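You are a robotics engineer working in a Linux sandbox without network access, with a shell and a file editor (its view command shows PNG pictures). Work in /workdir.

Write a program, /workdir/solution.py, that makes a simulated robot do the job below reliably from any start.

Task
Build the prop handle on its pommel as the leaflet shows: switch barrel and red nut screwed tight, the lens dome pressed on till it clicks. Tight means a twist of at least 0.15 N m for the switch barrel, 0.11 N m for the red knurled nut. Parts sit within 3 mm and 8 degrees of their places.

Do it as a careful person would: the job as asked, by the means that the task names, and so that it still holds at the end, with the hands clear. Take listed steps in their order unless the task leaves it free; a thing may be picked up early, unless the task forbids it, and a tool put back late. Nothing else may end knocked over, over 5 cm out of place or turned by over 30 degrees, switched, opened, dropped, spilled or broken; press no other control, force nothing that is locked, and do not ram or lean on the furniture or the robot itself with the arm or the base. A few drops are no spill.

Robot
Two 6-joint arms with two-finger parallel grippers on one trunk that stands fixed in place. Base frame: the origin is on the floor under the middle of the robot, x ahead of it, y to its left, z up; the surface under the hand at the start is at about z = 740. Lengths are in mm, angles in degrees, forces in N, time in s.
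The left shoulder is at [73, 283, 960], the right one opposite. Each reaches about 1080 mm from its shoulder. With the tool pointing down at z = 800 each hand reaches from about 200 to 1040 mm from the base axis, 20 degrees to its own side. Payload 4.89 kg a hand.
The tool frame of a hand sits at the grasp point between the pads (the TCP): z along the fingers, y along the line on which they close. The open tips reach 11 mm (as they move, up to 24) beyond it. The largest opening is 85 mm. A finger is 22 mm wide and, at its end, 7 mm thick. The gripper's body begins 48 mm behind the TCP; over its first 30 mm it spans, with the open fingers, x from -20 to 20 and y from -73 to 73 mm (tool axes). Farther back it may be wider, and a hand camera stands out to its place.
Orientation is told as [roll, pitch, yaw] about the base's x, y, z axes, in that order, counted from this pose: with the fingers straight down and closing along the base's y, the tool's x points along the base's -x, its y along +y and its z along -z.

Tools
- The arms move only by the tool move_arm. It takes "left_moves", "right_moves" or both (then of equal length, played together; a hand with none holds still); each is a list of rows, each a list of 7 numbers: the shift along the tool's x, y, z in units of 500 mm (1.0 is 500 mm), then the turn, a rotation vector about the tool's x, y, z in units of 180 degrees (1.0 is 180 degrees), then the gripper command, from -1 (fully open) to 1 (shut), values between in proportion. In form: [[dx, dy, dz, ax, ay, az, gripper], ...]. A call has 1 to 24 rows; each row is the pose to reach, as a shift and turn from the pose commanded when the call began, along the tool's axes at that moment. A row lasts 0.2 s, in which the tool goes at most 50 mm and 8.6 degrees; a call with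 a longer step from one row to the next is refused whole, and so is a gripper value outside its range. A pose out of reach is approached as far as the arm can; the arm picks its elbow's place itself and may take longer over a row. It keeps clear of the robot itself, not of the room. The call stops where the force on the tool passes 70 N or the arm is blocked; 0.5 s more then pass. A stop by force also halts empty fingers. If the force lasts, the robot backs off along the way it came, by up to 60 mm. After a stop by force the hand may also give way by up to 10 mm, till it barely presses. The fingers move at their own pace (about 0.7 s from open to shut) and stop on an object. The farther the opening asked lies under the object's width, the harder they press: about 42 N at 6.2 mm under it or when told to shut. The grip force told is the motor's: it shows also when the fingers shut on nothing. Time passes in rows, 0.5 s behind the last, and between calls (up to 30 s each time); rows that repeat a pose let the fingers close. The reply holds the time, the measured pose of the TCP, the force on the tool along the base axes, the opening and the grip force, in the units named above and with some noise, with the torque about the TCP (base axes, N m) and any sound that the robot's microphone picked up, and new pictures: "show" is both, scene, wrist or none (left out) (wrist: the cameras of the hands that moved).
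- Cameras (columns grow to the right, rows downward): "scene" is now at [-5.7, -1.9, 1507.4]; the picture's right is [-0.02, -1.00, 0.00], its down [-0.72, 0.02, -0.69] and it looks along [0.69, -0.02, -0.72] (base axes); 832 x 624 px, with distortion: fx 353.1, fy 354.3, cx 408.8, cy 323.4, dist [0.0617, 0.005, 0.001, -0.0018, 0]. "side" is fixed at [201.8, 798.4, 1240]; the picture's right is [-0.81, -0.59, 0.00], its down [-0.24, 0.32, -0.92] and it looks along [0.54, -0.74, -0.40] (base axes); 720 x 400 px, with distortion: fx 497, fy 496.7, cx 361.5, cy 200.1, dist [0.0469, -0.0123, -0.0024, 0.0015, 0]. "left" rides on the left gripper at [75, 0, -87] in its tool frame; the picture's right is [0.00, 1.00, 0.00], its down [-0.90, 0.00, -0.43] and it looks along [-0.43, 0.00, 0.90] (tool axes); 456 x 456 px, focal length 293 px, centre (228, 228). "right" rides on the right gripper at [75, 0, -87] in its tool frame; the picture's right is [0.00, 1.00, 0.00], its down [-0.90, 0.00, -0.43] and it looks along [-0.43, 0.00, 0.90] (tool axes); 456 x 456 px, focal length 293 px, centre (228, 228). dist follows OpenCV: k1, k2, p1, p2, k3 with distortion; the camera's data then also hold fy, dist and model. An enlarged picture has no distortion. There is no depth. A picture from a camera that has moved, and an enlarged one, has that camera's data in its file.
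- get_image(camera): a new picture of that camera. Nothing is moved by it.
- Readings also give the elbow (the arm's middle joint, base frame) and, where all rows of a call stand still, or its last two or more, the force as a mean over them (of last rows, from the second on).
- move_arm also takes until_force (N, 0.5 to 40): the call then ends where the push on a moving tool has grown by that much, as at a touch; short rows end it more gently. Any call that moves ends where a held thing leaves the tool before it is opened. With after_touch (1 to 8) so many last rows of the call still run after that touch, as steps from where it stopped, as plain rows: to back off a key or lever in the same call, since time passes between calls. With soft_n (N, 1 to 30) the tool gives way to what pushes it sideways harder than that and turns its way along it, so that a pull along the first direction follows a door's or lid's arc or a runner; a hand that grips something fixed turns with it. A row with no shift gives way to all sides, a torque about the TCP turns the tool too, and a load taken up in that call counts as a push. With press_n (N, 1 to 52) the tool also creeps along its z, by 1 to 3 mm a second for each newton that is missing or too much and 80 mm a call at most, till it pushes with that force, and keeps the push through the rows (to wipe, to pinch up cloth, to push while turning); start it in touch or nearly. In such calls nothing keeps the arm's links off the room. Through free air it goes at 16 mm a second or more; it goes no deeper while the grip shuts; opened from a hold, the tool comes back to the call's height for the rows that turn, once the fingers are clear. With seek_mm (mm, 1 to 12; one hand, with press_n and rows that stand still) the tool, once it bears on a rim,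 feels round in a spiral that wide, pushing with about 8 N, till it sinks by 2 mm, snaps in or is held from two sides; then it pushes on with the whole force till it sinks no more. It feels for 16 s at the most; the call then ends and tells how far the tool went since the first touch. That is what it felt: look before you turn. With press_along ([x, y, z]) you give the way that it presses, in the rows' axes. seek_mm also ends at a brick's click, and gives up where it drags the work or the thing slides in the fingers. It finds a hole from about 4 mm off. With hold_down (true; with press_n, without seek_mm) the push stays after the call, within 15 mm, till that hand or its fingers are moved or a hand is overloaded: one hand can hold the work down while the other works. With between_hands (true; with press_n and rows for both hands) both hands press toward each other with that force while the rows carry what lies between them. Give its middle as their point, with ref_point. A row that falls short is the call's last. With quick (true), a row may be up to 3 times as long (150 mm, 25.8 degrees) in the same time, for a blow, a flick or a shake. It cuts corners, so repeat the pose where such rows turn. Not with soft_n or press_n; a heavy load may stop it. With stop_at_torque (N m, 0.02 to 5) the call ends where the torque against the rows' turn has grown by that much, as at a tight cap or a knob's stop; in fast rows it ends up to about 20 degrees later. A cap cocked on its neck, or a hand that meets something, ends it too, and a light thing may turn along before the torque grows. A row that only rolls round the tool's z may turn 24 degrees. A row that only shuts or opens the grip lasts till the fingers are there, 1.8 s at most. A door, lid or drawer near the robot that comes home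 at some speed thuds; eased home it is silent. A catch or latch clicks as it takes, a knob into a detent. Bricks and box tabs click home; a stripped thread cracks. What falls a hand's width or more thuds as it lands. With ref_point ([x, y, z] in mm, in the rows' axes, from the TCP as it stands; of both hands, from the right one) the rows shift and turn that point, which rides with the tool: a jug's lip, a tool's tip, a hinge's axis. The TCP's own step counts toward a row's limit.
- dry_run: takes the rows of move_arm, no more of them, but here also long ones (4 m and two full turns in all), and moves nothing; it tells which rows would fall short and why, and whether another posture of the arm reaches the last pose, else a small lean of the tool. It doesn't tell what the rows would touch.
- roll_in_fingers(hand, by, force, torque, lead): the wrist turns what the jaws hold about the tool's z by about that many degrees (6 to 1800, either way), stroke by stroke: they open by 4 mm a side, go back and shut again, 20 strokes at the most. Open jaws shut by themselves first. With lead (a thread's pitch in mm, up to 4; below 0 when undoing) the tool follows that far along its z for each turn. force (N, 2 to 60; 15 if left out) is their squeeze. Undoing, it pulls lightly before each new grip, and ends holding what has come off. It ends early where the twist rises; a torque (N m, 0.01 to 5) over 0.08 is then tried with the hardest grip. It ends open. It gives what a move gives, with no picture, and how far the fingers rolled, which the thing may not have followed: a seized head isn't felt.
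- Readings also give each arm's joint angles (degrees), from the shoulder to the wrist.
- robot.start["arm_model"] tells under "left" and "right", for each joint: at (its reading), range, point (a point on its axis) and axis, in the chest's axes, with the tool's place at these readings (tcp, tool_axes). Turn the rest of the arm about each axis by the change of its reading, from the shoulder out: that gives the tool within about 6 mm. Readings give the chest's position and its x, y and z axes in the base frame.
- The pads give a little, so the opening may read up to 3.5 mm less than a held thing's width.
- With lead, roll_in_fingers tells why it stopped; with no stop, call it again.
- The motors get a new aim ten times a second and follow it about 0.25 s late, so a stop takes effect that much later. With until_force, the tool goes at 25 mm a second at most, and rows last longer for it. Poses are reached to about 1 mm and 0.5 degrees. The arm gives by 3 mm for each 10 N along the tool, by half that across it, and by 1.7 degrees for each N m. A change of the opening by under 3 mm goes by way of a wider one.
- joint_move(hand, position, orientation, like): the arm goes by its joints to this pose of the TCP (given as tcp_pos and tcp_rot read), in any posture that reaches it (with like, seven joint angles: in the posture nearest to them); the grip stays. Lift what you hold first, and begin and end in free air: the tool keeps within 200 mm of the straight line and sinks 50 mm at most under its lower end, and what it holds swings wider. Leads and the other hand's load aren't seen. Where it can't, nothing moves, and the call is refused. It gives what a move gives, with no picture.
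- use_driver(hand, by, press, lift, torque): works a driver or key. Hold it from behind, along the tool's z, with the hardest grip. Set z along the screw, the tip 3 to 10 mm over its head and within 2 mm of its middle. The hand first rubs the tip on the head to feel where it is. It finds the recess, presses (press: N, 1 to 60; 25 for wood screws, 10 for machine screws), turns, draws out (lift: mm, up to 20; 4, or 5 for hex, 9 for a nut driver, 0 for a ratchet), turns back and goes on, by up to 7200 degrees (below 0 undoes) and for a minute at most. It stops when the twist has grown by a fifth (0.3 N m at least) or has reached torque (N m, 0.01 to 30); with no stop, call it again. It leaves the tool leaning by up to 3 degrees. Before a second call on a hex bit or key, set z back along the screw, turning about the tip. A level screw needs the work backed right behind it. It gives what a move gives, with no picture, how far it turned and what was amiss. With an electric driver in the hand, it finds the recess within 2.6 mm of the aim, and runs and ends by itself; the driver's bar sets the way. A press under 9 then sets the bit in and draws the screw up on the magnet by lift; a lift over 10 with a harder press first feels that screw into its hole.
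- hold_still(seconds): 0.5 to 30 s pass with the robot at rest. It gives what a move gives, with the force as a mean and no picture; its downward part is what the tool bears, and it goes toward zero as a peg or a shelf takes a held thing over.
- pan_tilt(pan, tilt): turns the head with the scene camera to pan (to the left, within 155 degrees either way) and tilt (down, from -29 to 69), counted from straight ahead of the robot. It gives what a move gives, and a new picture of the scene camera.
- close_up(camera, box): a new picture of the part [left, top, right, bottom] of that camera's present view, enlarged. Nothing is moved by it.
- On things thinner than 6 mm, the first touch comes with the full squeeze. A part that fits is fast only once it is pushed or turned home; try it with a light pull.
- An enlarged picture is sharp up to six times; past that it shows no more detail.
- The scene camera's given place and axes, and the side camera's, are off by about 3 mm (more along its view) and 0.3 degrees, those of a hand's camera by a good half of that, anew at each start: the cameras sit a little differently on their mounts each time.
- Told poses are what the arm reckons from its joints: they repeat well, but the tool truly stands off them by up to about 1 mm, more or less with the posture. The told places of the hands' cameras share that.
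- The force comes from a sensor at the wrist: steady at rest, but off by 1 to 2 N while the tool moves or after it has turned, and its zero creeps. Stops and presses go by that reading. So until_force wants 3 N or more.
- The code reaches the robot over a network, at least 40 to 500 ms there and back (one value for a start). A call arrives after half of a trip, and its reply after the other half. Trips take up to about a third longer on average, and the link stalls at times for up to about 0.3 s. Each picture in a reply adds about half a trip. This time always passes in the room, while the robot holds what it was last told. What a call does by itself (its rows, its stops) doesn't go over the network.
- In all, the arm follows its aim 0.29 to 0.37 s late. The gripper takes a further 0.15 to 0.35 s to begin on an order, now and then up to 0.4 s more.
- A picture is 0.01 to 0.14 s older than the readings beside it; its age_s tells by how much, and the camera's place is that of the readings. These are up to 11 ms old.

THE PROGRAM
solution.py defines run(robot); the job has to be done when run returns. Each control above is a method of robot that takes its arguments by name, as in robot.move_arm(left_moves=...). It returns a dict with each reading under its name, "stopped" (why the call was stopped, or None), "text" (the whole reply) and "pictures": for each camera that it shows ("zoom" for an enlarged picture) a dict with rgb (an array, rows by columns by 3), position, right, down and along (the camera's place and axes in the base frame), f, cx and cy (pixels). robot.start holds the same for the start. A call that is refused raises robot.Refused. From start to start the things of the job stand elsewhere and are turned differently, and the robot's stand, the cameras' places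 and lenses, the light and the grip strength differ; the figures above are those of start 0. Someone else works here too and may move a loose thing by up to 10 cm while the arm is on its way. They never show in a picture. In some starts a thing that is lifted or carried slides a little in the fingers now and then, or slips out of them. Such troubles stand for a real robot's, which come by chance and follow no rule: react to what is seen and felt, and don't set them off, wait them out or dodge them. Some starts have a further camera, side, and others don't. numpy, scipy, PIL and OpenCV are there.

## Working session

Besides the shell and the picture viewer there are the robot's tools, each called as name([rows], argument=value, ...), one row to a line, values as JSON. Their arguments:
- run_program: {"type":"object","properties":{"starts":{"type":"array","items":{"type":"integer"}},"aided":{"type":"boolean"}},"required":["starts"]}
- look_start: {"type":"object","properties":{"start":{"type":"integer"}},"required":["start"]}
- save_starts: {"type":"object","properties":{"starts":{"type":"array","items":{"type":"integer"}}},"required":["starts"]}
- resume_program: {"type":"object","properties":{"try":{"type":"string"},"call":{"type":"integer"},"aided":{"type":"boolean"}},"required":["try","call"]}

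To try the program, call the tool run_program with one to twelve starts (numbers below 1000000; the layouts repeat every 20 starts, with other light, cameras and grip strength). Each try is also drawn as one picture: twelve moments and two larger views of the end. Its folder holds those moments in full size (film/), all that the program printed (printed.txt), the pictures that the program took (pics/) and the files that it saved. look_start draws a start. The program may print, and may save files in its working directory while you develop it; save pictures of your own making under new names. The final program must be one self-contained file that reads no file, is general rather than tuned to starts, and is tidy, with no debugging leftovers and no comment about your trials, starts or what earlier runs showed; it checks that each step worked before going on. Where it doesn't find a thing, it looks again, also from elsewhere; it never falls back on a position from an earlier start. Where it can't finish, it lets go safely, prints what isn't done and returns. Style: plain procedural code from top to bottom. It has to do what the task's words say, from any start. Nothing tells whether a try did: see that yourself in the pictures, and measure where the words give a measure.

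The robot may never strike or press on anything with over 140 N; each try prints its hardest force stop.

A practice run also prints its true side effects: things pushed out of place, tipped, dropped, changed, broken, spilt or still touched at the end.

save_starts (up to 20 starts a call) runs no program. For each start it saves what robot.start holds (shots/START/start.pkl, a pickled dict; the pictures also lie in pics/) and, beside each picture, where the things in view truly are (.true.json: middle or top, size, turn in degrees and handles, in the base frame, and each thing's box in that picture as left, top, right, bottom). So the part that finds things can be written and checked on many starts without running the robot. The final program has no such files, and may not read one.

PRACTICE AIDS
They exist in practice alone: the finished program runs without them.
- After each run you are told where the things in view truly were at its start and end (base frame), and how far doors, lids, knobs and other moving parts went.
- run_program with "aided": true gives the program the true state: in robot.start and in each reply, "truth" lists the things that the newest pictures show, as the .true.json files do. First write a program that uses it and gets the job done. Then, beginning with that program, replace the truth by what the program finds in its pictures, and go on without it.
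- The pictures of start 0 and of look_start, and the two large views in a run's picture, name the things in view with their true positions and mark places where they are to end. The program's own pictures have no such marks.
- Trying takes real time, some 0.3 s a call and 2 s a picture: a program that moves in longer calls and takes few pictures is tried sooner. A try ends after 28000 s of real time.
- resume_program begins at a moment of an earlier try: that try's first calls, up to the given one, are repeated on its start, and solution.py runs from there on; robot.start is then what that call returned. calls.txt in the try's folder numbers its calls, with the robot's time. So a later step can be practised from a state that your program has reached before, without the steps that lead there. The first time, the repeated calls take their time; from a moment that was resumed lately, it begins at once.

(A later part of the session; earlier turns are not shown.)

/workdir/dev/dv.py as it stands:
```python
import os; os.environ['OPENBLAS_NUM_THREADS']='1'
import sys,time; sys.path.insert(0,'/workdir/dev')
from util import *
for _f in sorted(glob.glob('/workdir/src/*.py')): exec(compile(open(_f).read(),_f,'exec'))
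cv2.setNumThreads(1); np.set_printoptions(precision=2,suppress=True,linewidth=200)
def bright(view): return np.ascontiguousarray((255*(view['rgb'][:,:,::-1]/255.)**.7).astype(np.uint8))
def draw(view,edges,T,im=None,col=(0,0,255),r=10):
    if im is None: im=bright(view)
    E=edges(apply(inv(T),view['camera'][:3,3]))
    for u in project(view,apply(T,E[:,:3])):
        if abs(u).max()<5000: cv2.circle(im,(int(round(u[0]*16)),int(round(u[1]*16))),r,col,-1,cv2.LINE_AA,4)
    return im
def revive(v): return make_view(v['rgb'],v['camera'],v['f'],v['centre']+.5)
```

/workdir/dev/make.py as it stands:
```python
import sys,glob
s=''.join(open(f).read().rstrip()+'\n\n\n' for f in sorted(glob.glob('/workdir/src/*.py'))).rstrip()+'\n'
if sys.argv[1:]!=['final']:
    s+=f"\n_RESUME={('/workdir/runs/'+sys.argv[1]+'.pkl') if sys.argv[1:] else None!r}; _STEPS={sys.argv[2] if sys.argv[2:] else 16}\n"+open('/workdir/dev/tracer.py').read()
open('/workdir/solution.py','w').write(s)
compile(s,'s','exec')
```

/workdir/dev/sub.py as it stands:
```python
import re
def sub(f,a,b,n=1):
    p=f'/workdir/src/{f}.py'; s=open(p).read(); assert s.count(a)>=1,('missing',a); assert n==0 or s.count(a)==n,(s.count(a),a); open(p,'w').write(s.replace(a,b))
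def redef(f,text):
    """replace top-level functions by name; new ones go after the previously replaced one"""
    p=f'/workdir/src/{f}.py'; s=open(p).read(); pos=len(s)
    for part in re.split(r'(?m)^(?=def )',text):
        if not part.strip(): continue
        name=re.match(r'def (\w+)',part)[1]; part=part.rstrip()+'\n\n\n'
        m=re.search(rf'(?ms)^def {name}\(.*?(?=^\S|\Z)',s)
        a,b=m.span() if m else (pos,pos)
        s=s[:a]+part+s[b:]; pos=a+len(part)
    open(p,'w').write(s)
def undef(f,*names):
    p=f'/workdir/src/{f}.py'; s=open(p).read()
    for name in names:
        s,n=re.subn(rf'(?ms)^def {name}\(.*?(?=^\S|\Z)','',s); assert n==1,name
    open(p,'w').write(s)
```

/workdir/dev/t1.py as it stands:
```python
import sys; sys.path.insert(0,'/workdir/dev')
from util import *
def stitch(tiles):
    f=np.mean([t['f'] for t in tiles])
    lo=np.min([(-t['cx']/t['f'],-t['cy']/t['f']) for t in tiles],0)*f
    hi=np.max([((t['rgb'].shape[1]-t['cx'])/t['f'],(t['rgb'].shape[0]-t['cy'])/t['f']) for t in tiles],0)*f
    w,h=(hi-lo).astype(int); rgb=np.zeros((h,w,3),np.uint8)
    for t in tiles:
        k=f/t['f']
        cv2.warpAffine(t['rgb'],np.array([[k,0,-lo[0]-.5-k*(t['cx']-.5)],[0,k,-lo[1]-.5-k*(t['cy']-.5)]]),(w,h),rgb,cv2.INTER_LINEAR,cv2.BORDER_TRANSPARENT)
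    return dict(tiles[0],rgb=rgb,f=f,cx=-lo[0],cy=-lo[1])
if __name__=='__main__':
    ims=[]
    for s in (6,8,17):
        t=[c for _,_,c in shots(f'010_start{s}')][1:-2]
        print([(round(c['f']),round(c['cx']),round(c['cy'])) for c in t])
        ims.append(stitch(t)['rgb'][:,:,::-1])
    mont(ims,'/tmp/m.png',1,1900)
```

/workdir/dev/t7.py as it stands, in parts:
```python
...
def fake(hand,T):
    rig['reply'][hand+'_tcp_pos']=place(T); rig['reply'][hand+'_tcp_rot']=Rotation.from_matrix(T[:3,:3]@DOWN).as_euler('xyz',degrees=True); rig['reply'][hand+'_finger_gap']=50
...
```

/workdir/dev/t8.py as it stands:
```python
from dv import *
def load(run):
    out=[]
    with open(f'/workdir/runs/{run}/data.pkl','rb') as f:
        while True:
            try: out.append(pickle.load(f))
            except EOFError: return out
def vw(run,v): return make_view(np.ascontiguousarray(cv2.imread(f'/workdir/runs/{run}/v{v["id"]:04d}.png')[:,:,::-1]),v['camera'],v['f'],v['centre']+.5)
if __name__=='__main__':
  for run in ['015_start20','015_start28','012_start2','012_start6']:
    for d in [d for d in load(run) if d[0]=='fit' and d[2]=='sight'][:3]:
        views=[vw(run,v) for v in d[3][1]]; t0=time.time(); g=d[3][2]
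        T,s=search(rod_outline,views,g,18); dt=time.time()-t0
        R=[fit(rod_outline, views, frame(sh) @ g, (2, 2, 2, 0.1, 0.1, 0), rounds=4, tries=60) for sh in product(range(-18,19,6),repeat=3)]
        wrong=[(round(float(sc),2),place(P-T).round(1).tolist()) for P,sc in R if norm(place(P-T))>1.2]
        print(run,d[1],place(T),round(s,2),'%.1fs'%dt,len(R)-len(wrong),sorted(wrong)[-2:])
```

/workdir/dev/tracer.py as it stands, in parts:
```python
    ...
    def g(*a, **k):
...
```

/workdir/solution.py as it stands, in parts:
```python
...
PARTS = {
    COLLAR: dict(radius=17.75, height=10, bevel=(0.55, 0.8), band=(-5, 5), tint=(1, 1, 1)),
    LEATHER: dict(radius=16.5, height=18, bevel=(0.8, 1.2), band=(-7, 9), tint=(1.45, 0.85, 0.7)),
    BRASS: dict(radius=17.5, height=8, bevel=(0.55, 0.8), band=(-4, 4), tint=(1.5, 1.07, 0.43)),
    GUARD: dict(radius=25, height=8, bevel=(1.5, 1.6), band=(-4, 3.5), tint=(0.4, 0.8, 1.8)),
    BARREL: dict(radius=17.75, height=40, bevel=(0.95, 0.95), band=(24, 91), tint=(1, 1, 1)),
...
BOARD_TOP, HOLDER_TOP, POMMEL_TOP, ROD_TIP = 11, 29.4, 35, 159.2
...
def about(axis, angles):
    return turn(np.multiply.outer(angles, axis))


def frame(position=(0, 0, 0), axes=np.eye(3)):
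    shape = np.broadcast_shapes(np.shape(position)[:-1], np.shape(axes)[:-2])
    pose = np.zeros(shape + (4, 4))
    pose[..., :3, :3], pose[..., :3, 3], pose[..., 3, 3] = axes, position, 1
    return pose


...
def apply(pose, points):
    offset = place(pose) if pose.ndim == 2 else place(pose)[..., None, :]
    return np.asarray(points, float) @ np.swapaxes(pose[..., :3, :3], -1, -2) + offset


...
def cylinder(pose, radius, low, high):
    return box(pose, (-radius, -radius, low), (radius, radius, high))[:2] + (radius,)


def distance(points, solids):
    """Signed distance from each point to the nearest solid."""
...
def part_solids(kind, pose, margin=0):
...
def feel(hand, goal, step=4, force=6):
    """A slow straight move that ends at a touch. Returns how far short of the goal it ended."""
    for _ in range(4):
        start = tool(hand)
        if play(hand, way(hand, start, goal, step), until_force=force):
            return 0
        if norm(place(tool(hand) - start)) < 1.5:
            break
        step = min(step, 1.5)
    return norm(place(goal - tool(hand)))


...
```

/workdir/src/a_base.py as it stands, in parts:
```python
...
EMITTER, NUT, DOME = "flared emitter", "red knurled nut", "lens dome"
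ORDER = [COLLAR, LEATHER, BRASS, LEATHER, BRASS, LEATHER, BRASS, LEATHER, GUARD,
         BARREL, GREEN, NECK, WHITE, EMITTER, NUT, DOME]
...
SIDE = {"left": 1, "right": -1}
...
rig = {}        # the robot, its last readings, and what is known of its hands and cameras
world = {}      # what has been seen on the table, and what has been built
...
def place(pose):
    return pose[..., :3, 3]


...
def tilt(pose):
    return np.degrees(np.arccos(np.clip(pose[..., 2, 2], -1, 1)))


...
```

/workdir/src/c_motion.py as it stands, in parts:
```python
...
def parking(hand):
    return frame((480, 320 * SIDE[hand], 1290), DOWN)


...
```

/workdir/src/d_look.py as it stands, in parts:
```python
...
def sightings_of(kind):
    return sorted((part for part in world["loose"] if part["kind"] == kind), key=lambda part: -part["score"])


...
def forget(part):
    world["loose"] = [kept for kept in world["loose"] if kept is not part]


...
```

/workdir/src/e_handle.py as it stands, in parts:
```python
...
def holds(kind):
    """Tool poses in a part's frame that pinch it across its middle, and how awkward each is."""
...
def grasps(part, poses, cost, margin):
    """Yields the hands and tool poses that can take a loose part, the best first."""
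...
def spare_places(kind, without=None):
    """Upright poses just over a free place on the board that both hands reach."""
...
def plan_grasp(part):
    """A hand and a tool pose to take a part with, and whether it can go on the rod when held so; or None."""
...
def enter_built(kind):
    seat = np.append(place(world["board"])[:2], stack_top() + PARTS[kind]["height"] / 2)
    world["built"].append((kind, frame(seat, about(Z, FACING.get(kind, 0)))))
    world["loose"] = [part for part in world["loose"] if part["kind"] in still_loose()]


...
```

```bash
cd /workdir; for s in 3 5; do grep -E 'pick|plan|flip|held|!!|put_down|recognise #[0-9]+ (fl|le)|Error|parts|>>' runs/017_start$s/trace.txt | sed -E 's/ (bra|lea|red|whi|gre|fin|blu|bel|swi)\[[^ ]+ [^ ]+//g' | cut -c1-150 | awk '!s[$1 $3]++' | head -40; done
```

```text
  17   15.7   parts fla[593, -409]t0:0.76 len[735, -417]t0:0.66
  17   15.7  plan (right <593.1 -409.1 783.1 t0.0v y175> True) grip <0.0 0.0 22.3 t0.0v y-60> [-13.   0.   0.  -9.] 0.1s
  20   29.1  recognise #20 flared emitter -> (<592.7 -409.2 760.8 t0.0 y-167> 0.59)
  20   29.1  plan (right <592.7 -409.2 783.1 t0.0v y173> True) grip <0.0 0.0 22.3 t0.0v y-20> [-13.   0.   0.  -6.] 0.1s
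  25   40.0  flip <583.6 68.2 778.2 t66.0v y-15>
  25   40.0  put_down right <569.6 56.7 788.4 t54.2v y-140>
  37   59.3   parts len[717, -407]t53:0.71 fla[567, 57]t178:0.71
  37   59.3  pick (flared emitter <566.7 57.3 761.4 t1.9v y96> 0.71)
  37   59.3   plan_grasp (flared emitter <566.7 57.3 761.4 t1.9v y96> 0.71) -> None
  40   84.0   recognise #40 flared emitter -> (<567.4 57.0 760.8 t0.1v y89> 0.48)
  40   84.0   plan_grasp (flared emitter <567.4 57.0 760.8 t0.1v y89> 1) -> None
  42   97.7   recognise #42 flared emitter -> (<567.4 56.9 760.8 t0.1v y104> 0.43)
  42   97.7   plan_grasp (flared emitter <567.4 56.9 760.8 t0.1v y104> 1) -> None
  42   97.7   !! pick RuntimeError('neither hand can take the flared emitter')
  47  114.9   parts len[717, -407]t52:0.73 fla[567, 57]t178:0.71
  47  114.9  pick (flared emitter <566.6 57.3 761.5 t1.9v y96> 0.71)
  47  114.9   plan_grasp (flared emitter <566.6 57.3 761.5 t1.9v y96> 0.71) -> None
  49  137.4   recognise #49 flared emitter -> (<567.2 57.1 760.8 t0.1v y87> 0.47)
  49  137.4   plan_grasp (flared emitter <567.2 57.1 760.8 t0.1v y87> 1) -> None
  51  148.4   recognise #51 flared emitter -> (<567.3 56.9 760.8 t0.1v y104> 0.45)
  51  148.4   plan_grasp (flared emitter <567.3 56.9 760.8 t0.1v y104> 1) -> None
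  51  148.4   !! pick RuntimeError('neither hand can take the flared emitter')
  56  162.6   parts len[717, -407]t52:0.73 fla[567, 57]t178:0.71
  56  162.6  pick (flared emitter <566.6 57.3 761.5 t1.9v y85> 0.71)
  56  162.6   plan_grasp (flared emitter <566.6 57.3 761.5 t1.9v y85> 0.71) -> None
  58  182.4   recognise #58 flared emitter -> (<567.3 56.8 760.8 t0.1v y89> 0.47)
  58  182.4   plan_grasp (flared emitter <567.3 56.8 760.8 t0.1v y89> 1) -> None
  60  193.2   recognise #60 flared emitter -> (<567.4 57.1 760.8 t0.1v y61> 0.45)
  60  193.2   plan_grasp (flared emitter <567.4 57.1 760.8 t0.1v y61> 1) -> None
  60  193.2   !! pick RuntimeError('neither hand can take the flared emitter')
  65  206.8   parts len[717, -407]t53:0.74 fla[567, 57]t178:0.71
  65  206.8  pick (flared emitter <566.6 57.3 761.5 t1.9v y96> 0.71)
  65  206.8   plan_grasp (flared emitter <566.6 57.3 761.5 t1.9v y96> 0.71) -> None
  67  228.0   recognise #67 flared emitter -> (<567.5 56.9 760.8 t0.1v y89> 0.46)
  67  228.0   plan_grasp (flared emitter <567.5 56.9 760.8 t0.1v y89> 1) -> None
  69  240.0   recognise #69 flared emitter -> (<567.3 57.1 760.9 t0.2v y104> 0.43)
  69  240.0   plan_grasp (flared emitter <567.3 57.1 760.9 t0.2v y104> 1) -> None
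  69  240.0   !! pick RuntimeError('neither hand can take the flared emitter')
  74  254.3   parts len[717, -407]t52:0.74 fla[567, 57]t178:0.71
  74  254.3  plan (right <708.0 -401.4 779.3 t40.1v y150> True) grip <1.0 -0.0 17.4 t12.0v y119> [ -4.  37. -16.  20.] 0.1s
  17   15.5   parts len[718, -328]t38:0.67 fla[577, -424]t30:0.55
  17   15.5  plan (right <572.6 -429.0 776.1 t17.3v y122> True) grip <1.5 0.0 22.0 t24.0v y-90> [-24.   9.  15.  36.] 0.0s
  20   29.4  recognise #20 flared emitter -> (<578.9 -424.5 755.0 t29.4 y-149> 0.70)
  20   29.4  plan (right <573.8 -430.1 775.5 t20.4v y131> True) grip <1.5 -0.0 22.0 t24.0v y-90> [-25.  10.  18.  25.] 0.0s
  25   39.9  flip <491.7 -211.2 777.5 t60.0v y-100>
  25   39.9  put_down right <511.0 -211.7 784.9 t59.9v y-180>
  36   58.1   parts len[718, -328]t51:0.66 fla[510, -213]t178:0.60
  36   58.1  pick (flared emitter <510.1 -212.9 761.3 t2.3v y67> 0.60)
  36   58.1   plan_grasp (flared emitter <510.1 -212.9 761.3 t2.3v y67> 0.60) -> None
  38   82.4   recognise #38 flared emitter -> (<511.3 -214.0 760.6 t0.3v y102> 0.48)
  38   82.4   plan_grasp (flared emitter <511.3 -214.0 760.6 t0.3v y102> 1) -> None
  40   95.7   recognise #40 flared emitter -> (<511.4 -214.2 760.6 t0.3v y88> 0.49)
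  40   95.7   plan_grasp (flared emitter <511.4 -214.2 760.6 t0.3v y88> 1) -> None
  40   95.7   !! pick RuntimeError('neither hand can take the flared emitter')
  45  110.9   parts len[725, -331]t0:0.69 fla[510, -213]t178:0.60
  45  110.9  pick (flared emitter <510.1 -213.0 761.3 t2.2v y67> 0.60)
  45  110.9   plan_grasp (flared emitter <510.1 -213.0 761.3 t2.2v y67> 0.60) -> None
  47  134.6   recognise #47 flared emitter -> (<511.4 -214.2 760.6 t0.2v y102> 0.48)
  47  134.6   plan_grasp (flared emitter <511.4 -214.2 760.6 t0.2v y102> 1) -> None
  49  147.0   recognise #49 flared emitter -> (<511.7 -214.1 760.6 t0.3v y87> 0.50)
  49  147.0   plan_grasp (flared emitter <511.7 -214.1 760.6 t0.3v y130> 1) -> None
  49  147.0   !! pick RuntimeError('neither hand can take the flared emitter')
  54  161.7   parts len[725, -331]t0:0.68 fla[510, -213]t178:0.61
  54  161.7  pick (flared emitter <510.1 -213.0 761.3 t2.2v y67> 0.61)
  54  161.7   plan_grasp (flared emitter <510.1 -213.0 761.3 t2.2v y67> 0.61) -> None
  56  182.6   recognise #56 flared emitter -> (<511.3 -213.9 760.6 t0.2v y103> 0.47)
  56  182.6   plan_grasp (flared emitter <511.3 -213.9 760.6 t0.2v y103> 1) -> None
  58  193.7   recognise #58 flared emitter -> (<511.6 -214.4 760.6 t0.4v y74> 0.49)
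  58  193.7   plan_grasp (flared emitter <511.6 -214.4 760.6 t0.4v y74> 1) -> None
  58  193.7   !! pick RuntimeError('neither hand can take the flared emitter')
  63  207.0   parts len[718, -327]t42:0.65 fla[510, -213]t178:0.60
  63  207.0  pick (flared emitter <510.1 -213.0 761.3 t2.3v y67> 0.60)
  63  207.0   plan_grasp (flared emitter <510.1 -213.0 761.3 t2.3v y67> 0.60) -> None
  65  229.7   recognise #65 flared emitter -> (<511.5 -214.0 760.6 t0.2v y74> 0.49)
  65  229.7   plan_grasp (flared emitter <511.5 -214.0 760.6 t0.2v y74> 1) -> None
  67  241.9   recognise #67 flared emitter -> (<511.4 -213.9 760.6 t0.3v y89> 0.48)
  67  241.9   plan_grasp (flared emitter <511.4 -213.9 760.6 t0.3v y89> 1) -> None
  67  241.9   !! pick RuntimeError('neither hand can take the flared emitter')
  72  255.6   parts len[718, -328]t42:0.68 fla[510, -213]t178:0.60
  72  255.6  plan (right <709.4 -323.5 779.6 t42.0v y148> True) grip <3.0 0.0 17.3 t0.0v y-140> [  4.  38. -20.  28.] 0.1s
```

```bash
cd /workdir/dev && cat > t12.py <<'E'
from t8 import *
from t7 import fake
for run,n in (('017_start3',42),('017_start5',40)):
    w=[d for d in load(run) if d[0]=='view' and d[1]==n][0][3]; world.clear(); world.update(w); rig.update(reply={},held={})
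    for h in SIDE: fake(h,parking(h))
    part=sightings_of(EMITTER)[0]; poses,cost=holds(EMITTER); G=list(grasps(part,part['pose']@poses,cost,.3)); P=spare_places(EMITTER,part['pose'])
    print(len(G),place(P[0]),{(round(float(tilt(inv(g)@part['pose']))),np.sign(g[2,0])) for h,g in G})
    for k in ORDER[:13]: forget(sightings_of(k)[0]); enter_built(k)
    p=plan_grasp(part); print(p and (p[0],tilt(p[1]),p[2]))
E
python t12.py
```

```text
423 [583.55  68.17 764.78] {(48, np.float64(-1.0)), (60, np.float64(1.0)), (48, np.float64(1.0))}
('left', np.float64(132.03424488699557), False)
535 [ 491.73 -211.22  764.5 ] {(48, np.float64(-1.0)), (60, np.float64(1.0)), (48, np.float64(1.0)), (72, np.float64(1.0))}
('right', np.float64(132.27938427753082), False)
```

```bash
cd /workdir/dev && python - <<'E'
from sub import *
redef('e_handle','''
def spare_places(kind, without=None):
    """Upright poses just over a few free places on the board that both hands reach."""
    grid = np.array(list(product(range(-145, 0, 20), range(-240, 241, 20), [BOARD_TOP + 4])))
    points, solids = apply(world["board"], grid), [cylinder(world["board"], 60, 0, ROD_TIP)]
    for part in world["loose"]:
        solids += part_solids(part["kind"], part["pose"]) if part["pose"] is not without else []
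    room, chosen = np.minimum(distance(points, solids), 65), []
    for k in np.argsort(norm(grid[:, :2] - (-130, 0), axis=1) / 12 - room):
        if room[k] > room.max() - 20 and all(norm(points[k] - point) > 70 for point in chosen):
            chosen.append(points[k])
    middles = np.array(chosen[:3]) + PARTS[kind]["height"] / 2 * Z
    return frame(middles[:, None], about(Z, np.arange(0, 360, 15))).reshape(-1, 4, 4)
''')
E
cd .. && tail -24 solution.py > /tmp/tail.py && python dev/make.py && echo >> solution.py && sed 's/range(4)/range(3)/' /tmp/tail.py >> solution.py && python -c "compile(open('solution.py').read(),'s','exec')" && head -3 /tmp/tail.py
```

```text
    _out('end')

def run(robot):
```

run_program(starts=[3,5], aided=true)

```text
start 3: the program ran to its end; ended at 164 s after 80 calls; force stops 0; side effects: sh dome is still touched; picture: runs/018_start3/film.png
truly, at the start (base frame, mm): belt collar middle [497.0, 66.0, 752.0], turned 35.0 degrees; leather grip ring middle [828.0, 247.0, 749.0], turned -120.0 degrees; brass spacer middle [763.0, -33.0, 755.0], turned 154.0 degrees; leather grip ring middle [547.0, -82.0, 760.0], turned 155.0 degrees; brass spacer middle [800.0, 100.0, 750.0], turned 154.0 degrees; leather grip ring middle [618.0, 180.0, 760.0], turned 178.0 degrees; brass spacer middle [522.0, -8.0, 755.0], turned 60.0 degrees; leather grip ring middle [519.0, 234.0, 760.0], turned 10.0 degrees; blue guard middle [557.0, -330.0, 755.0], turned 30.0 degrees; green light ring middle [796.0, -406.0, 752.0], turned -87.0 degrees; finned neck middle [755.0, -269.0, 758.0], turned -29.0 degrees; white ring middle [594.0, -192.0, 755.0], turned -163.0 degrees; flared emitter middle [592.0, -409.0, 760.0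], turned 143.0 degrees; switch barrel middle [650.0, 14.0, 806.0], turned 125.0 degrees; red knurled nut middle [467.0, -230.0, 746.0], turned -72.0 degrees; green lens dome middle [724.0, -411.0, 759.0], turned -121.0 degrees
truly, at the end (base frame, mm): belt collar middle [497.0, 66.0, 752.0], turned 35.0 degrees; leather grip ring middle [828.0, 247.0, 749.0], turned -120.0 degrees; brass spacer middle [763.0, -33.0, 755.0], turned 154.0 degrees; leather grip ring middle [547.0, -82.0, 760.0], turned 155.0 degrees; brass spacer middle [800.0, 100.0, 750.0], turned 154.0 degrees; leather grip ring middle [618.0, 180.0, 760.0], turned 178.0 degrees; brass spacer middle [522.0, -8.0, 755.0], turned 59.0 degrees; leather grip ring middle [519.0, 234.0, 760.0], turned 10.0 degrees; blue guard middle [557.0, -330.0, 755.0], turned 30.0 degrees; green light ring middle [796.0, -406.0, 752.0], turned -87.0 degrees; finned neck middle [755.0, -269.0, 758.0], turned -29.0 degrees; white ring middle [594.0, -192.0, 755.0], turned -163.0 degrees; flared emitter middle [686.0, 107.0, 760.0], turned 123.0 degrees; switch barrel middle [650.0, 14.0, 806.0], turned 125.0 degrees; red knurled nut middle [467.0, -230.0, 746.0], turned -72.0 degrees; green lens dome middle [725.0, -411.0, 805.0], turned -121.0 degrees

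start 5: the program ran to its end; ended at 172 s after 80 calls; force stops 0; side effects: sh dome is still touched; picture: runs/018_start5/film.png
truly, at the start (base frame, mm): belt collar middle [618.0, 178.0, 756.0], turned 2.0 degrees; leather grip ring middle [689.0, 115.0, 760.0], turned 14.0 degrees; brass spacer middle [726.0, 173.0, 755.0], turned 79.0 degrees; leather grip ring middle [426.0, 87.0, 749.0], turned 72.0 degrees; brass spacer middle [488.0, -101.0, 755.0], turned -96.0 degrees; leather grip ring middle [488.0, 159.0, 760.0], turned -169.0 degrees; brass spacer middle [558.0, 356.0, 744.0], turned -71.0 degrees; leather grip ring middle [576.0, 81.0, 760.0], turned 132.0 degrees; blue guard middle [561.0, -143.0, 755.0], turned -86.0 degrees; green light ring middle [753.0, -137.0, 750.0], turned 3.0 degrees; finned neck middle [490.0, -24.0, 758.0], turned 69.0 degrees; white ring middle [485.0, -399.0, 755.0], turned -97.0 degrees; flared emitter middle [579.0, -424.0, 754.0], turned -132.0 degrees; switch barrel middle [641.0, -447.0, 795.0], turned 2.0 degrees; red knurled nut middle [421.0, -80.0, 746.0], turned -143.0 degrees; green lens dome middle [728.0, -331.0, 759.0], turned 49.0 degrees
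truly, at the end (base frame, mm): belt collar middle [618.0, 178.0, 756.0], turned 2.0 degrees; leather grip ring middle [689.0, 115.0, 760.0], turned 14.0 degrees; brass spacer middle [726.0, 173.0, 755.0], turned 79.0 degrees; leather grip ring middle [426.0, 87.0, 749.0], turned 72.0 degrees; brass spacer middle [488.0, -101.0, 755.0], turned -96.0 degrees; leather grip ring middle [488.0, 159.0, 760.0], turned -169.0 degrees; brass spacer middle [558.0, 356.0, 744.0], turned -71.0 degrees; leather grip ring middle [576.0, 81.0, 760.0], turned 132.0 degrees; blue guard middle [561.0, -143.0, 755.0], turned -86.0 degrees; green light ring middle [753.0, -137.0, 750.0], turned 3.0 degrees; finned neck middle [490.0, -24.0, 758.0], turned 69.0 degrees; white ring middle [485.0, -399.0, 755.0], turned -97.0 degrees; flared emitter middle [483.0, -220.0, 760.0], turned 11.0 degrees; switch barrel middle [641.0, -447.0, 795.0], turned 2.0 degrees; red knurled nut middle [421.0, -80.0, 746.0], turned -143.0 degrees; green lens dome middle [727.0, -330.0, 805.0], turned 50.0 degrees
```

```bash
cd /workdir; for s in 3 5; do grep -E 'plan|flip|held|!!|put_down|recognise #[0-9]+ (fl|le)|Error|parts|>>' runs/018_start$s/trace.txt | sed -E 's/ (bra|lea|red|whi|gre|fin|blu|bel|swi)\[[^ ]+ [^ ]+//g' | cut -c1-130 | awk '$1>30 && !s[$1 $3]++' | head -26; done
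```

```text
  37   61.6   parts len[717, -407]t53:0.72 fla[573, 47]t178:0.72
  37   61.6   plan (left <562.0 47.9 776.6 t46.0v y177> False) grip <3.2 0.0 18.9 t48.0 y76> [-32.  43.  19. -21.] 6.4s
  40   81.8   recognise #40 flared emitter -> (<574.2 47.1 760.5 t0.0v y86> 0.59)
  40   81.8   plan (left <565.6 49.2 776.8 t48.0v y166> False) grip <6.2 0.0 17.5 t48.0 y83> [-28.  47.  11. -10.] 6.6s
  45   96.5  put_down left <685.4 105.3 775.8 t66.3v y-94>
  52  112.9   plan (left <689.2 81.4 790.1 t19.1v y-106> True) grip <-3.2 -0.0 21.9 t60.0v y85> [-19. -19.   3. -94.] 0.9s
  55  118.3   recognise #55 flared emitter -> (<686.3 106.9 760.4 t0.0 y20> 0.72)
  55  118.3   plan (left <686.3 106.9 782.8 t0.0v y-150> True) grip <0.0 -0.0 22.3 t0.0v y-170> [-16.   0.   0. -45.] 0.1s
  57  121.1   recognise #57 flared emitter -> (<686.5 107.0 760.4 t0.0 y-104> 0.69)
  57  121.1   plan (left <686.5 107.0 782.8 t0.0v y-154> True) grip <0.0 0.0 22.3 t0.0v y-50> [-16.   0.   0. -41.] 0.1s
  62  129.8  held <-0.3 -0.0 22.8 t0.4v y-50>
  62  129.8   put_down left <686.5 107.0 782.8 t0.0v y-154>
  69  143.7  plan (right <707.9 -401.5 778.8 t40.7v y150> True) grip <1.0 -0.0 17.4 t12.0v y119> [ -4.  38. -16.  20.] 0.0s
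  72  148.6  recognise #72 lens dome -> (<725.5 -411.7 759.9 t0.0 y-119> 0.80)
  72  148.6  plan (right <725.5 -411.7 777.3 t0.0v y151> True) grip <0.0 0.0 17.3 t0.0v y-90> [-11.   0.   0.  18.] 0.1s
  74  151.1  recognise #74 lens dome -> (<725.1 -411.5 759.9 t0.0 y-117> 0.78)
  74  151.1  plan (right <725.1 -411.5 777.3 t0.0v y153> True) grip <0.0 0.0 17.3 t0.0v y-90> [-11.   0.   0.  16.] 0.1s
    _out('flip',_s(g@grip)); put_down(hand,g); survey()
ValueError: matmul: Input operand 0 does not have enough dimensions (has 0, gufunc core with signature (n?,k),(k,m?)->(n?,m?) requ
  37   63.4   parts len[718, -328]t51:0.68 fla[490, 54]t177:0.65 fla[669, -456]t90:0.38
  37   63.4   plan (left <479.9 58.3 777.2 t45.2v y158> False) grip <3.2 0.0 18.9 t48.0 y69> [-28.  45.   2.  -4.] 6.1s
  40   84.8   recognise #40 flared emitter -> (<489.8 53.0 760.5 t0.1v y66> 0.51)
  40   84.8   plan (left <481.8 56.6 776.8 t48.0v y156> False) grip <6.2 -0.0 17.5 t48.0 y90> [-28.  48.   3.  -2.] 6.9s
  45  100.3  put_down left <478.2 -224.9 774.3 t72.3v y46>
  51  116.1   plan (right <502.1 -201.3 785.4 t35.9v y-135> True) grip <1.5 0.0 22.0 t24.0v y-90> [ 18. -33. -16. -22.] 0.1s
  56  128.2   recognise #56 flared emitter -> (<482.9 -220.0 760.5 t0.0 y110> 0.71)
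  56  128.2   plan (right <482.9 -220.0 782.8 t0.0v y-160> True) grip <0.0 -0.0 22.3 t0.0v y90> [  9.   0.   0. -11.] 0.1s
  58  131.3   recognise #58 flared emitter -> (<482.4 -219.8 760.5 t0.0 y-73> 0.52)
  58  131.3   plan (right <482.4 -219.8 782.8 t0.0v y-163> True) grip <0.0 0.0 22.3 t0.0v y-90> [ 9.  0.  0. -8.] 0.1s
  63  140.2  held <-0.5 0.0 22.5 t0.1v y-90>
  63  140.2   put_down right <482.4 -219.8 782.8 t0.0v y-163>
  70  154.1  plan (right <710.2 -325.0 781.0 t39.3v y155> True) grip <4.0 -0.0 17.4 t12.0v y31> [  2.  37. -14.  21.] 0.1s
  73  159.1  recognise #73 lens dome -> (<727.8 -331.2 760.0 t0.0 y-113> 0.80)
  73  159.1  plan (right <727.8 -331.2 777.3 t0.0v y157> True) grip <-0.0 -0.0 17.3 t0.0v y-90> [-4.  0.  0. 19.] 0.1s
  75  161.3  recognise #75 lens dome -> (<727.9 -331.1 760.0 t0.0 y-116> 0.76)
  75  161.3  plan (right <727.9 -331.1 777.3 t0.0v y154> True) grip <-0.0 0.0 17.3 t0.0v y-90> [-4.  0.  0. 22.] 0.0s
  76  164.5   >> the right forearm leant on something, up to 5 N
  77  165.8   >> the right forearm leant on something, up to 9 N
    _out('flip',_s(g@grip)); put_down(hand,g); survey()
ValueError: matmul: Input operand 0 does not have enough dimensions (has 0, gufunc core with signature (n?,k),(k,m?)->(n?,m?) requ
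```

```bash
cd /workdir && ls && wc -l src/* && cat src/a_base.py
```

```text
dev
pics
runs
shots
solution.py
src
start0
  261 src/a_base.py
  306 src/b_vision.py
  299 src/c_motion.py
  170 src/d_look.py
  222 src/e_handle.py
  176 src/f_fasten.py
   63 src/g_run.py
 1497 total
"""Builds the prop handle on its pommel, by sight and by feel.

Lengths are in mm and angles in degrees. Poses are 4 x 4 matrices in the base frame. A part's
frame sits in the middle of its body, with z along its bore and x towards its lug or switch.
"""
from functools import partial
from itertools import product

import cv2
import numpy as np
from numpy.lib.stride_tricks import sliding_window_view
from numpy.linalg import det, inv, norm
from scipy.ndimage import gaussian_filter1d
from scipy.sparse.csgraph import dijkstra
from scipy.spatial.transform import Rotation

COLLAR, LEATHER, BRASS, GUARD = "belt collar", "leather grip ring", "brass spacer", "blue guard"
BARREL, GREEN, NECK, WHITE = "switch barrel", "green light ring", "finned neck", "white ring"
EMITTER, NUT, DOME = "flared emitter", "red knurled nut", "lens dome"
ORDER = [COLLAR, LEATHER, BRASS, LEATHER, BRASS, LEATHER, BRASS, LEATHER, GUARD,
         BARREL, GREEN, NECK, WHITE, EMITTER, NUT, DOME]

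# band: the heights between which the fingers hold the part; tint: its colour over its brightness.
PARTS = {
    COLLAR: dict(radius=17.75, height=10, bevel=(0.55, 0.8), band=(-5, 5), tint=(1, 1, 1)),
    LEATHER: dict(radius=16.5, height=18, bevel=(0.8, 1.2), band=(-7, 9), tint=(1.45, 0.85, 0.7)),
    BRASS: dict(radius=17.5, height=8, bevel=(0.55, 0.8), band=(-4, 4), tint=(1.5, 1.07, 0.43)),
    GUARD: dict(radius=25, height=8, bevel=(1.5, 1.6), band=(-4, 3.5), tint=(0.4, 0.8, 1.8)),
    BARREL: dict(radius=17.75, height=40, bevel=(0.95, 0.95), band=(24, 91), tint=(1, 1, 1)),
    GREEN: dict(radius=17, height=9, bevel=(0.55, 0.8), band=(-4.5, 4.5), tint=(0.35, 1.7, 0.95)),
    NECK: dict(radius=17, height=14, bevel=(0.1, 0.1), band=(-7, 7), tint=(1, 1, 1)),
    WHITE: dict(radius=14.5, height=8, bevel=(0.6, 0.7), band=(-4, 4), tint=(1, 1, 1)),
    EMITTER: dict(radius=21, height=18, bevel=(0.55, 1), band=(-1.5, 9), tint=(1, 1, 1)),
    NUT: dict(radius=14.25, height=12, bevel=(0.45, 0.9), band=(-6, 6), tint=(2.4, 0.3, 0.3)),
    DOME: dict(radius=10.5, height=17, bevel=(0, 0), band=(-8.5, -1), tint=(0.35, 1.7, 0.95)),
}
FACING = {COLLAR: -88, BARREL: 152}      # the lug's and the switch's way as they go on, to end as on the leaflet
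LEAD_IN = {BARREL: 6, NUT: 15, DOME: 8}  # how far these slide over the rod's tip before they bear on it
STROKES = {BARREL: 5, NUT: 9}            # strokes of the wrist that take these down their whole thread
TIGHT = {BARREL: 0.15, NUT: 0.11}        # N m, the least twist that counts as tight
PITCH = 1.25
ROD_RADIUS = 3.95
BARREL_TIP = 91                          # the tip of the barrel's own rod, in the barrel's frame

TABLE_HEIGHT = 740

# Heights over the table, and the board's outline round the holder.
BOARD_TOP, HOLDER_TOP, POMMEL_TOP, ROD_TIP = 11, 29.4, 35, 159.2
BOARD_X, BOARD_Y = (-180, 98), 360
TABLE_X, TABLE_Y = (-238, 500), 627
LEAFLET_WIDTH, LEAFLET_HEIGHT, LEAFLET_LEAN = 422, 302, 26.8

X, Y, Z = np.eye(3)
DOWN = np.diag([-1.0, 1.0, -1.0])
SIDE = {"left": 1, "right": -1}
OPEN, SHUT = 85, 0

rig = {}        # the robot, its last readings, and what is known of its hands and cameras
world = {}      # what has been seen on the table, and what has been built
rng = np.random.default_rng(0)


# ---------------------------------------------------------------- geometry

def unit(v):
    v = np.asarray(v, float)
    return v / np.maximum(norm(v, axis=-1, keepdims=True), 1e-12)


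def turn(vector):
    return Rotation.from_rotvec(np.radians(vector)).as_matrix()


def about(axis, angles):
    return turn(np.multiply.outer(angles, axis))


def frame(position=(0, 0, 0), axes=np.eye(3)):
    shape = np.broadcast_shapes(np.shape(position)[:-1], np.shape(axes)[:-2])
    pose = np.zeros(shape + (4, 4))
    pose[..., :3, :3], pose[..., :3, 3], pose[..., 3, 3] = axes, position, 1
    return pose


def place(pose):
    return pose[..., :3, 3]


def apply(pose, points):
    offset = place(pose) if pose.ndim == 2 else place(pose)[..., None, :]
    return np.asarray(points, float) @ np.swapaxes(pose[..., :3, :3], -1, -2) + offset


def raised(pose, height):
    return frame(np.multiply.outer(height, Z)) @ pose


def swung(pose, centre, angles):
    """The pose turned about the vertical through a point."""
    return frame(centre, about(Z, angles)) @ frame(-centre) @ pose


def wrap(angle):
    return (angle + 180) % 360 - 180


def yaw(pose):
    return np.degrees(np.arctan2(pose[..., 1, 0], pose[..., 0, 0]))


def tilt(pose):
    return np.degrees(np.arccos(np.clip(pose[..., 2, 2], -1, 1)))


def angle_between(a, b):
    trace = (a[..., :3, :3] * b[..., :3, :3]).sum((-1, -2))
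    return np.degrees(np.arccos(np.clip((trace - 1) / 2, -1, 1)))


def upright(pose):
    return frame(place(pose), about(Z, yaw(pose)))


def box(pose, low, high):
    """A solid: the way into its frame, its half sizes and the rounding of its upright edges."""
    return inv(pose @ frame(np.add(low, high) / 2)), np.subtract(high, low) / 2, 0


def cylinder(pose, radius, low, high):
    return box(pose, (-radius, -radius, low), (radius, radius, high))[:2] + (radius,)


def distance(points, solids):
    """Signed distance from each point to the nearest solid."""
    flat = np.reshape(points, (-1, 3)).T.astype(np.float32)
    nearest = np.full(flat.shape[1], 1e4, np.float32)
    for inward, half, rounding in solids:
        inward = inward.astype(np.float32)
        x, y, z = np.abs(inward[:3, :3] @ flat + inward[:3, 3:]) - half[:, None].astype(np.float32)
        side = corner_distance(x + rounding, y + rounding) - rounding
        nearest = np.minimum(nearest, corner_distance(side, z))
    return nearest.reshape(np.shape(points)[:-1])


def corner_distance(a, b):
    return np.sqrt(np.maximum(a, 0) ** 2 + np.maximum(b, 0) ** 2) + np.minimum(np.maximum(a, b), 0)


# ---------------------------------------------------------------- shapes
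# An outline is an array of rows [point, direction] along the edges that show from a viewpoint.

def arc(radius, height, step, start=-np.pi, end=np.pi, x=0):
    count = round(radius * (end - start) / step)
    a = start + (np.arange(count) + 0.5) * (end - start) / max(count, 1)
    c, s = np.cos(a), np.sin(a)
    return np.stack([x + radius * c, radius * s, height + 0 * a, -s, c, 0 * a], 1)


def lines(corners, step):
    corners, edges = np.asarray(corners, float), []
    for a, b in zip(corners, corners[1:]):
        count = round(norm(b - a) / step)
        s = (np.arange(count)[:, None] + 0.5) / max(count, 1)
        edges.append(np.hstack([a + s * (b - a), unit(b - a) + 0 * s]))
    return np.vstack(edges)


def lathe(profile, eye, step, crease=0.4):
    """Outline of a convex turned body, from its (radius, height) profile going upward."""
    r, h = np.array([(0, profile[0][1]), *profile, (0, profile[-1][1])], float).T
    out, up, towards = np.diff(h), -np.diff(r), np.arctan2(eye[1], eye[0])
    limit = (out * r[:-1] - up * (eye[2] - h[:-1])) / np.maximum(out * np.hypot(*eye[:2]), 1e-9)
    shown = np.arccos(np.clip(limit, -1, 1))
    sharp = np.abs(np.diff(np.arctan2(up, out))) > crease
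    edges = []
    for k in range(1, len(r) - 1):
        least, most = sorted(shown[k - 1:k + 1])
        for a, b in [(-most, most)] if sharp[k - 1] else [(least, most), (-most, -least)]:
            edges.append(arc(r[k], h[k], step, towards + a, towards + b))
    for k, sign in product(np.flatnonzero(np.abs(limit) < 1), (1, -1)):
        a = towards + sign * shown[k]
        edges.append(lines([(r[j] * np.cos(a), r[j] * np.sin(a), h[j]) for j in (k, k + 1)], step))
    return np.vstack(edges)


def body_profile(kind):
    radius, top, (inset, drop) = PARTS[kind]["radius"], PARTS[kind]["height"] / 2, PARTS[kind]["bevel"]
    if kind == DOME:
        return [(radius, -top), (radius, -0.7), (10.2, 1.9), (8.05, 6.05), (4.9, 7.8), (0.5, top)]
    foot = [(13.55, -top), (radius, 0)] if kind == EMITTER else [(radius - inset, -top), (radius, drop - top)]
    return foot + [(radius, top - drop), (radius - inset, top)]


def rod_outline(eye, step=0.4, low=-9, tip=0):
    edges = lathe([(ROD_RADIUS, low), (ROD_RADIUS, tip - 2.15), (3.05, tip)], eye, step)
    return edges[edges[:, 2] > low]


def marker_outline(kind, eye, step=0.6):
    """The collar's lug or the barrel's switch."""
    if kind == COLLAR:
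        z = 2.8 * np.sign(eye[2])
        rim = lines([(17, 6.75, z), (30.5, 6.75, z), (30.5, -6.75, z), (17, -6.75, z)], step)
        return np.vstack([rim, arc(3.6, z, step, x=24.25)])
    plate = [(21, s * 7.85, z) for s, z in ((1, 15.6), (1, -10.6), (-1, -10.6), (-1, 15.6), (1, 15.6))]
    return np.vstack([lines(plate, step), arc(4.5, 22.2, step, x=2.5)[:, [2, 1, 0, 5, 4, 3]]])


def part_outline(kind, eye, step=1.2, marker=False):
    radius, top, face = PARTS[kind]["radius"], PARTS[kind]["height"] / 2, np.sign(eye[2])
    towards = np.arctan2(eye[1], eye[0])
    edges = [lathe(body_profile(kind), eye, step, crease=1 if kind == DOME else 0.4)]
    if face < 0 or kind not in (BARREL, DOME):
        mouth, bore = (5.1, 4.3) if kind in (BARREL, NUT, DOME) else (5.35, 4.5)
        edges += [arc(mouth, face * top, 0.6 * step), arc(bore, face * (top - 0.85), 0.6 * step)]
    if kind in (BARREL, DOME):
        edges.append(arc(radius, -0.7 if kind == DOME else -4.5, step, towards - 1.3, towards + 1.3))
    standing_out = [marker_outline(kind, eye)] if marker else []
    if kind == BARREL:
        standing_out += [rod_outline(eye, step, top, BARREL_TIP), arc(3.05, BARREL_TIP, 0.3 * step)]
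    for extra in standing_out:
        sight = extra[:, :3] + np.geomspace(1, 60, 14)[:, None, None] * unit(eye - extra[:, :3])
        edges.append(extra[distance(sight, [cylinder(frame(), radius - 1, 1 - top, top - 1)]).min(0) > 0])
    return np.vstack(edges)


def board_outline(eye):
    near, far = BOARD_X
    octagon = about(Z, np.arange(0, 361, 45)) @ (45, 0, HOLDER_TOP)
    top = [(x, s * BOARD_Y, BOARD_TOP) for x, s in ((near, 1), (far, 1), (far, -1), (near, -1), (near, 1))]
    return np.vstack([lines(octagon, 1), lines(top, 5), lines([(near, BOARD_Y, 0), (near, -BOARD_Y, 0)], 5)])


def leaflet_corners():
    top = about(Y, LEAFLET_LEAN) @ Z * LEAFLET_HEIGHT
    half = Y * LEAFLET_WIDTH / 2
    return np.array([top - half, -half, half, top + half])


def hull(kind):
    """Points that span the round surface of a part."""
    rims = body_profile(kind) + [(ROD_RADIUS, BARREL_TIP)] * (kind == BARREL)
    return np.vstack([arc(r, h, r * np.pi / 8)[:, :3] for r, h in rims])


def width(kind):
    """How wide a part is between the fingers; the barrel is carried by its rod."""
    return 2 * (ROD_RADIUS if kind == BARREL else PARTS[kind]["radius"])


def part_solids(kind, pose, margin=0):
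    top = PARTS[kind]["height"] / 2 + margin
    solids = [cylinder(pose, PARTS[kind]["radius"] + margin, -top, top)]
    if kind == COLLAR:
        solids.append(box(pose, np.subtract((0, -6.75, -3), margin), np.add((30.5, 6.75, 3), margin)))
    if kind == BARREL:
        solids.append(box(pose, np.subtract((0, -8, -11), margin), np.add((22.5, 8, 16), margin)))
        solids.append(cylinder(pose, ROD_RADIUS + 2 * margin, 0, BARREL_TIP + margin))
    return solids
```

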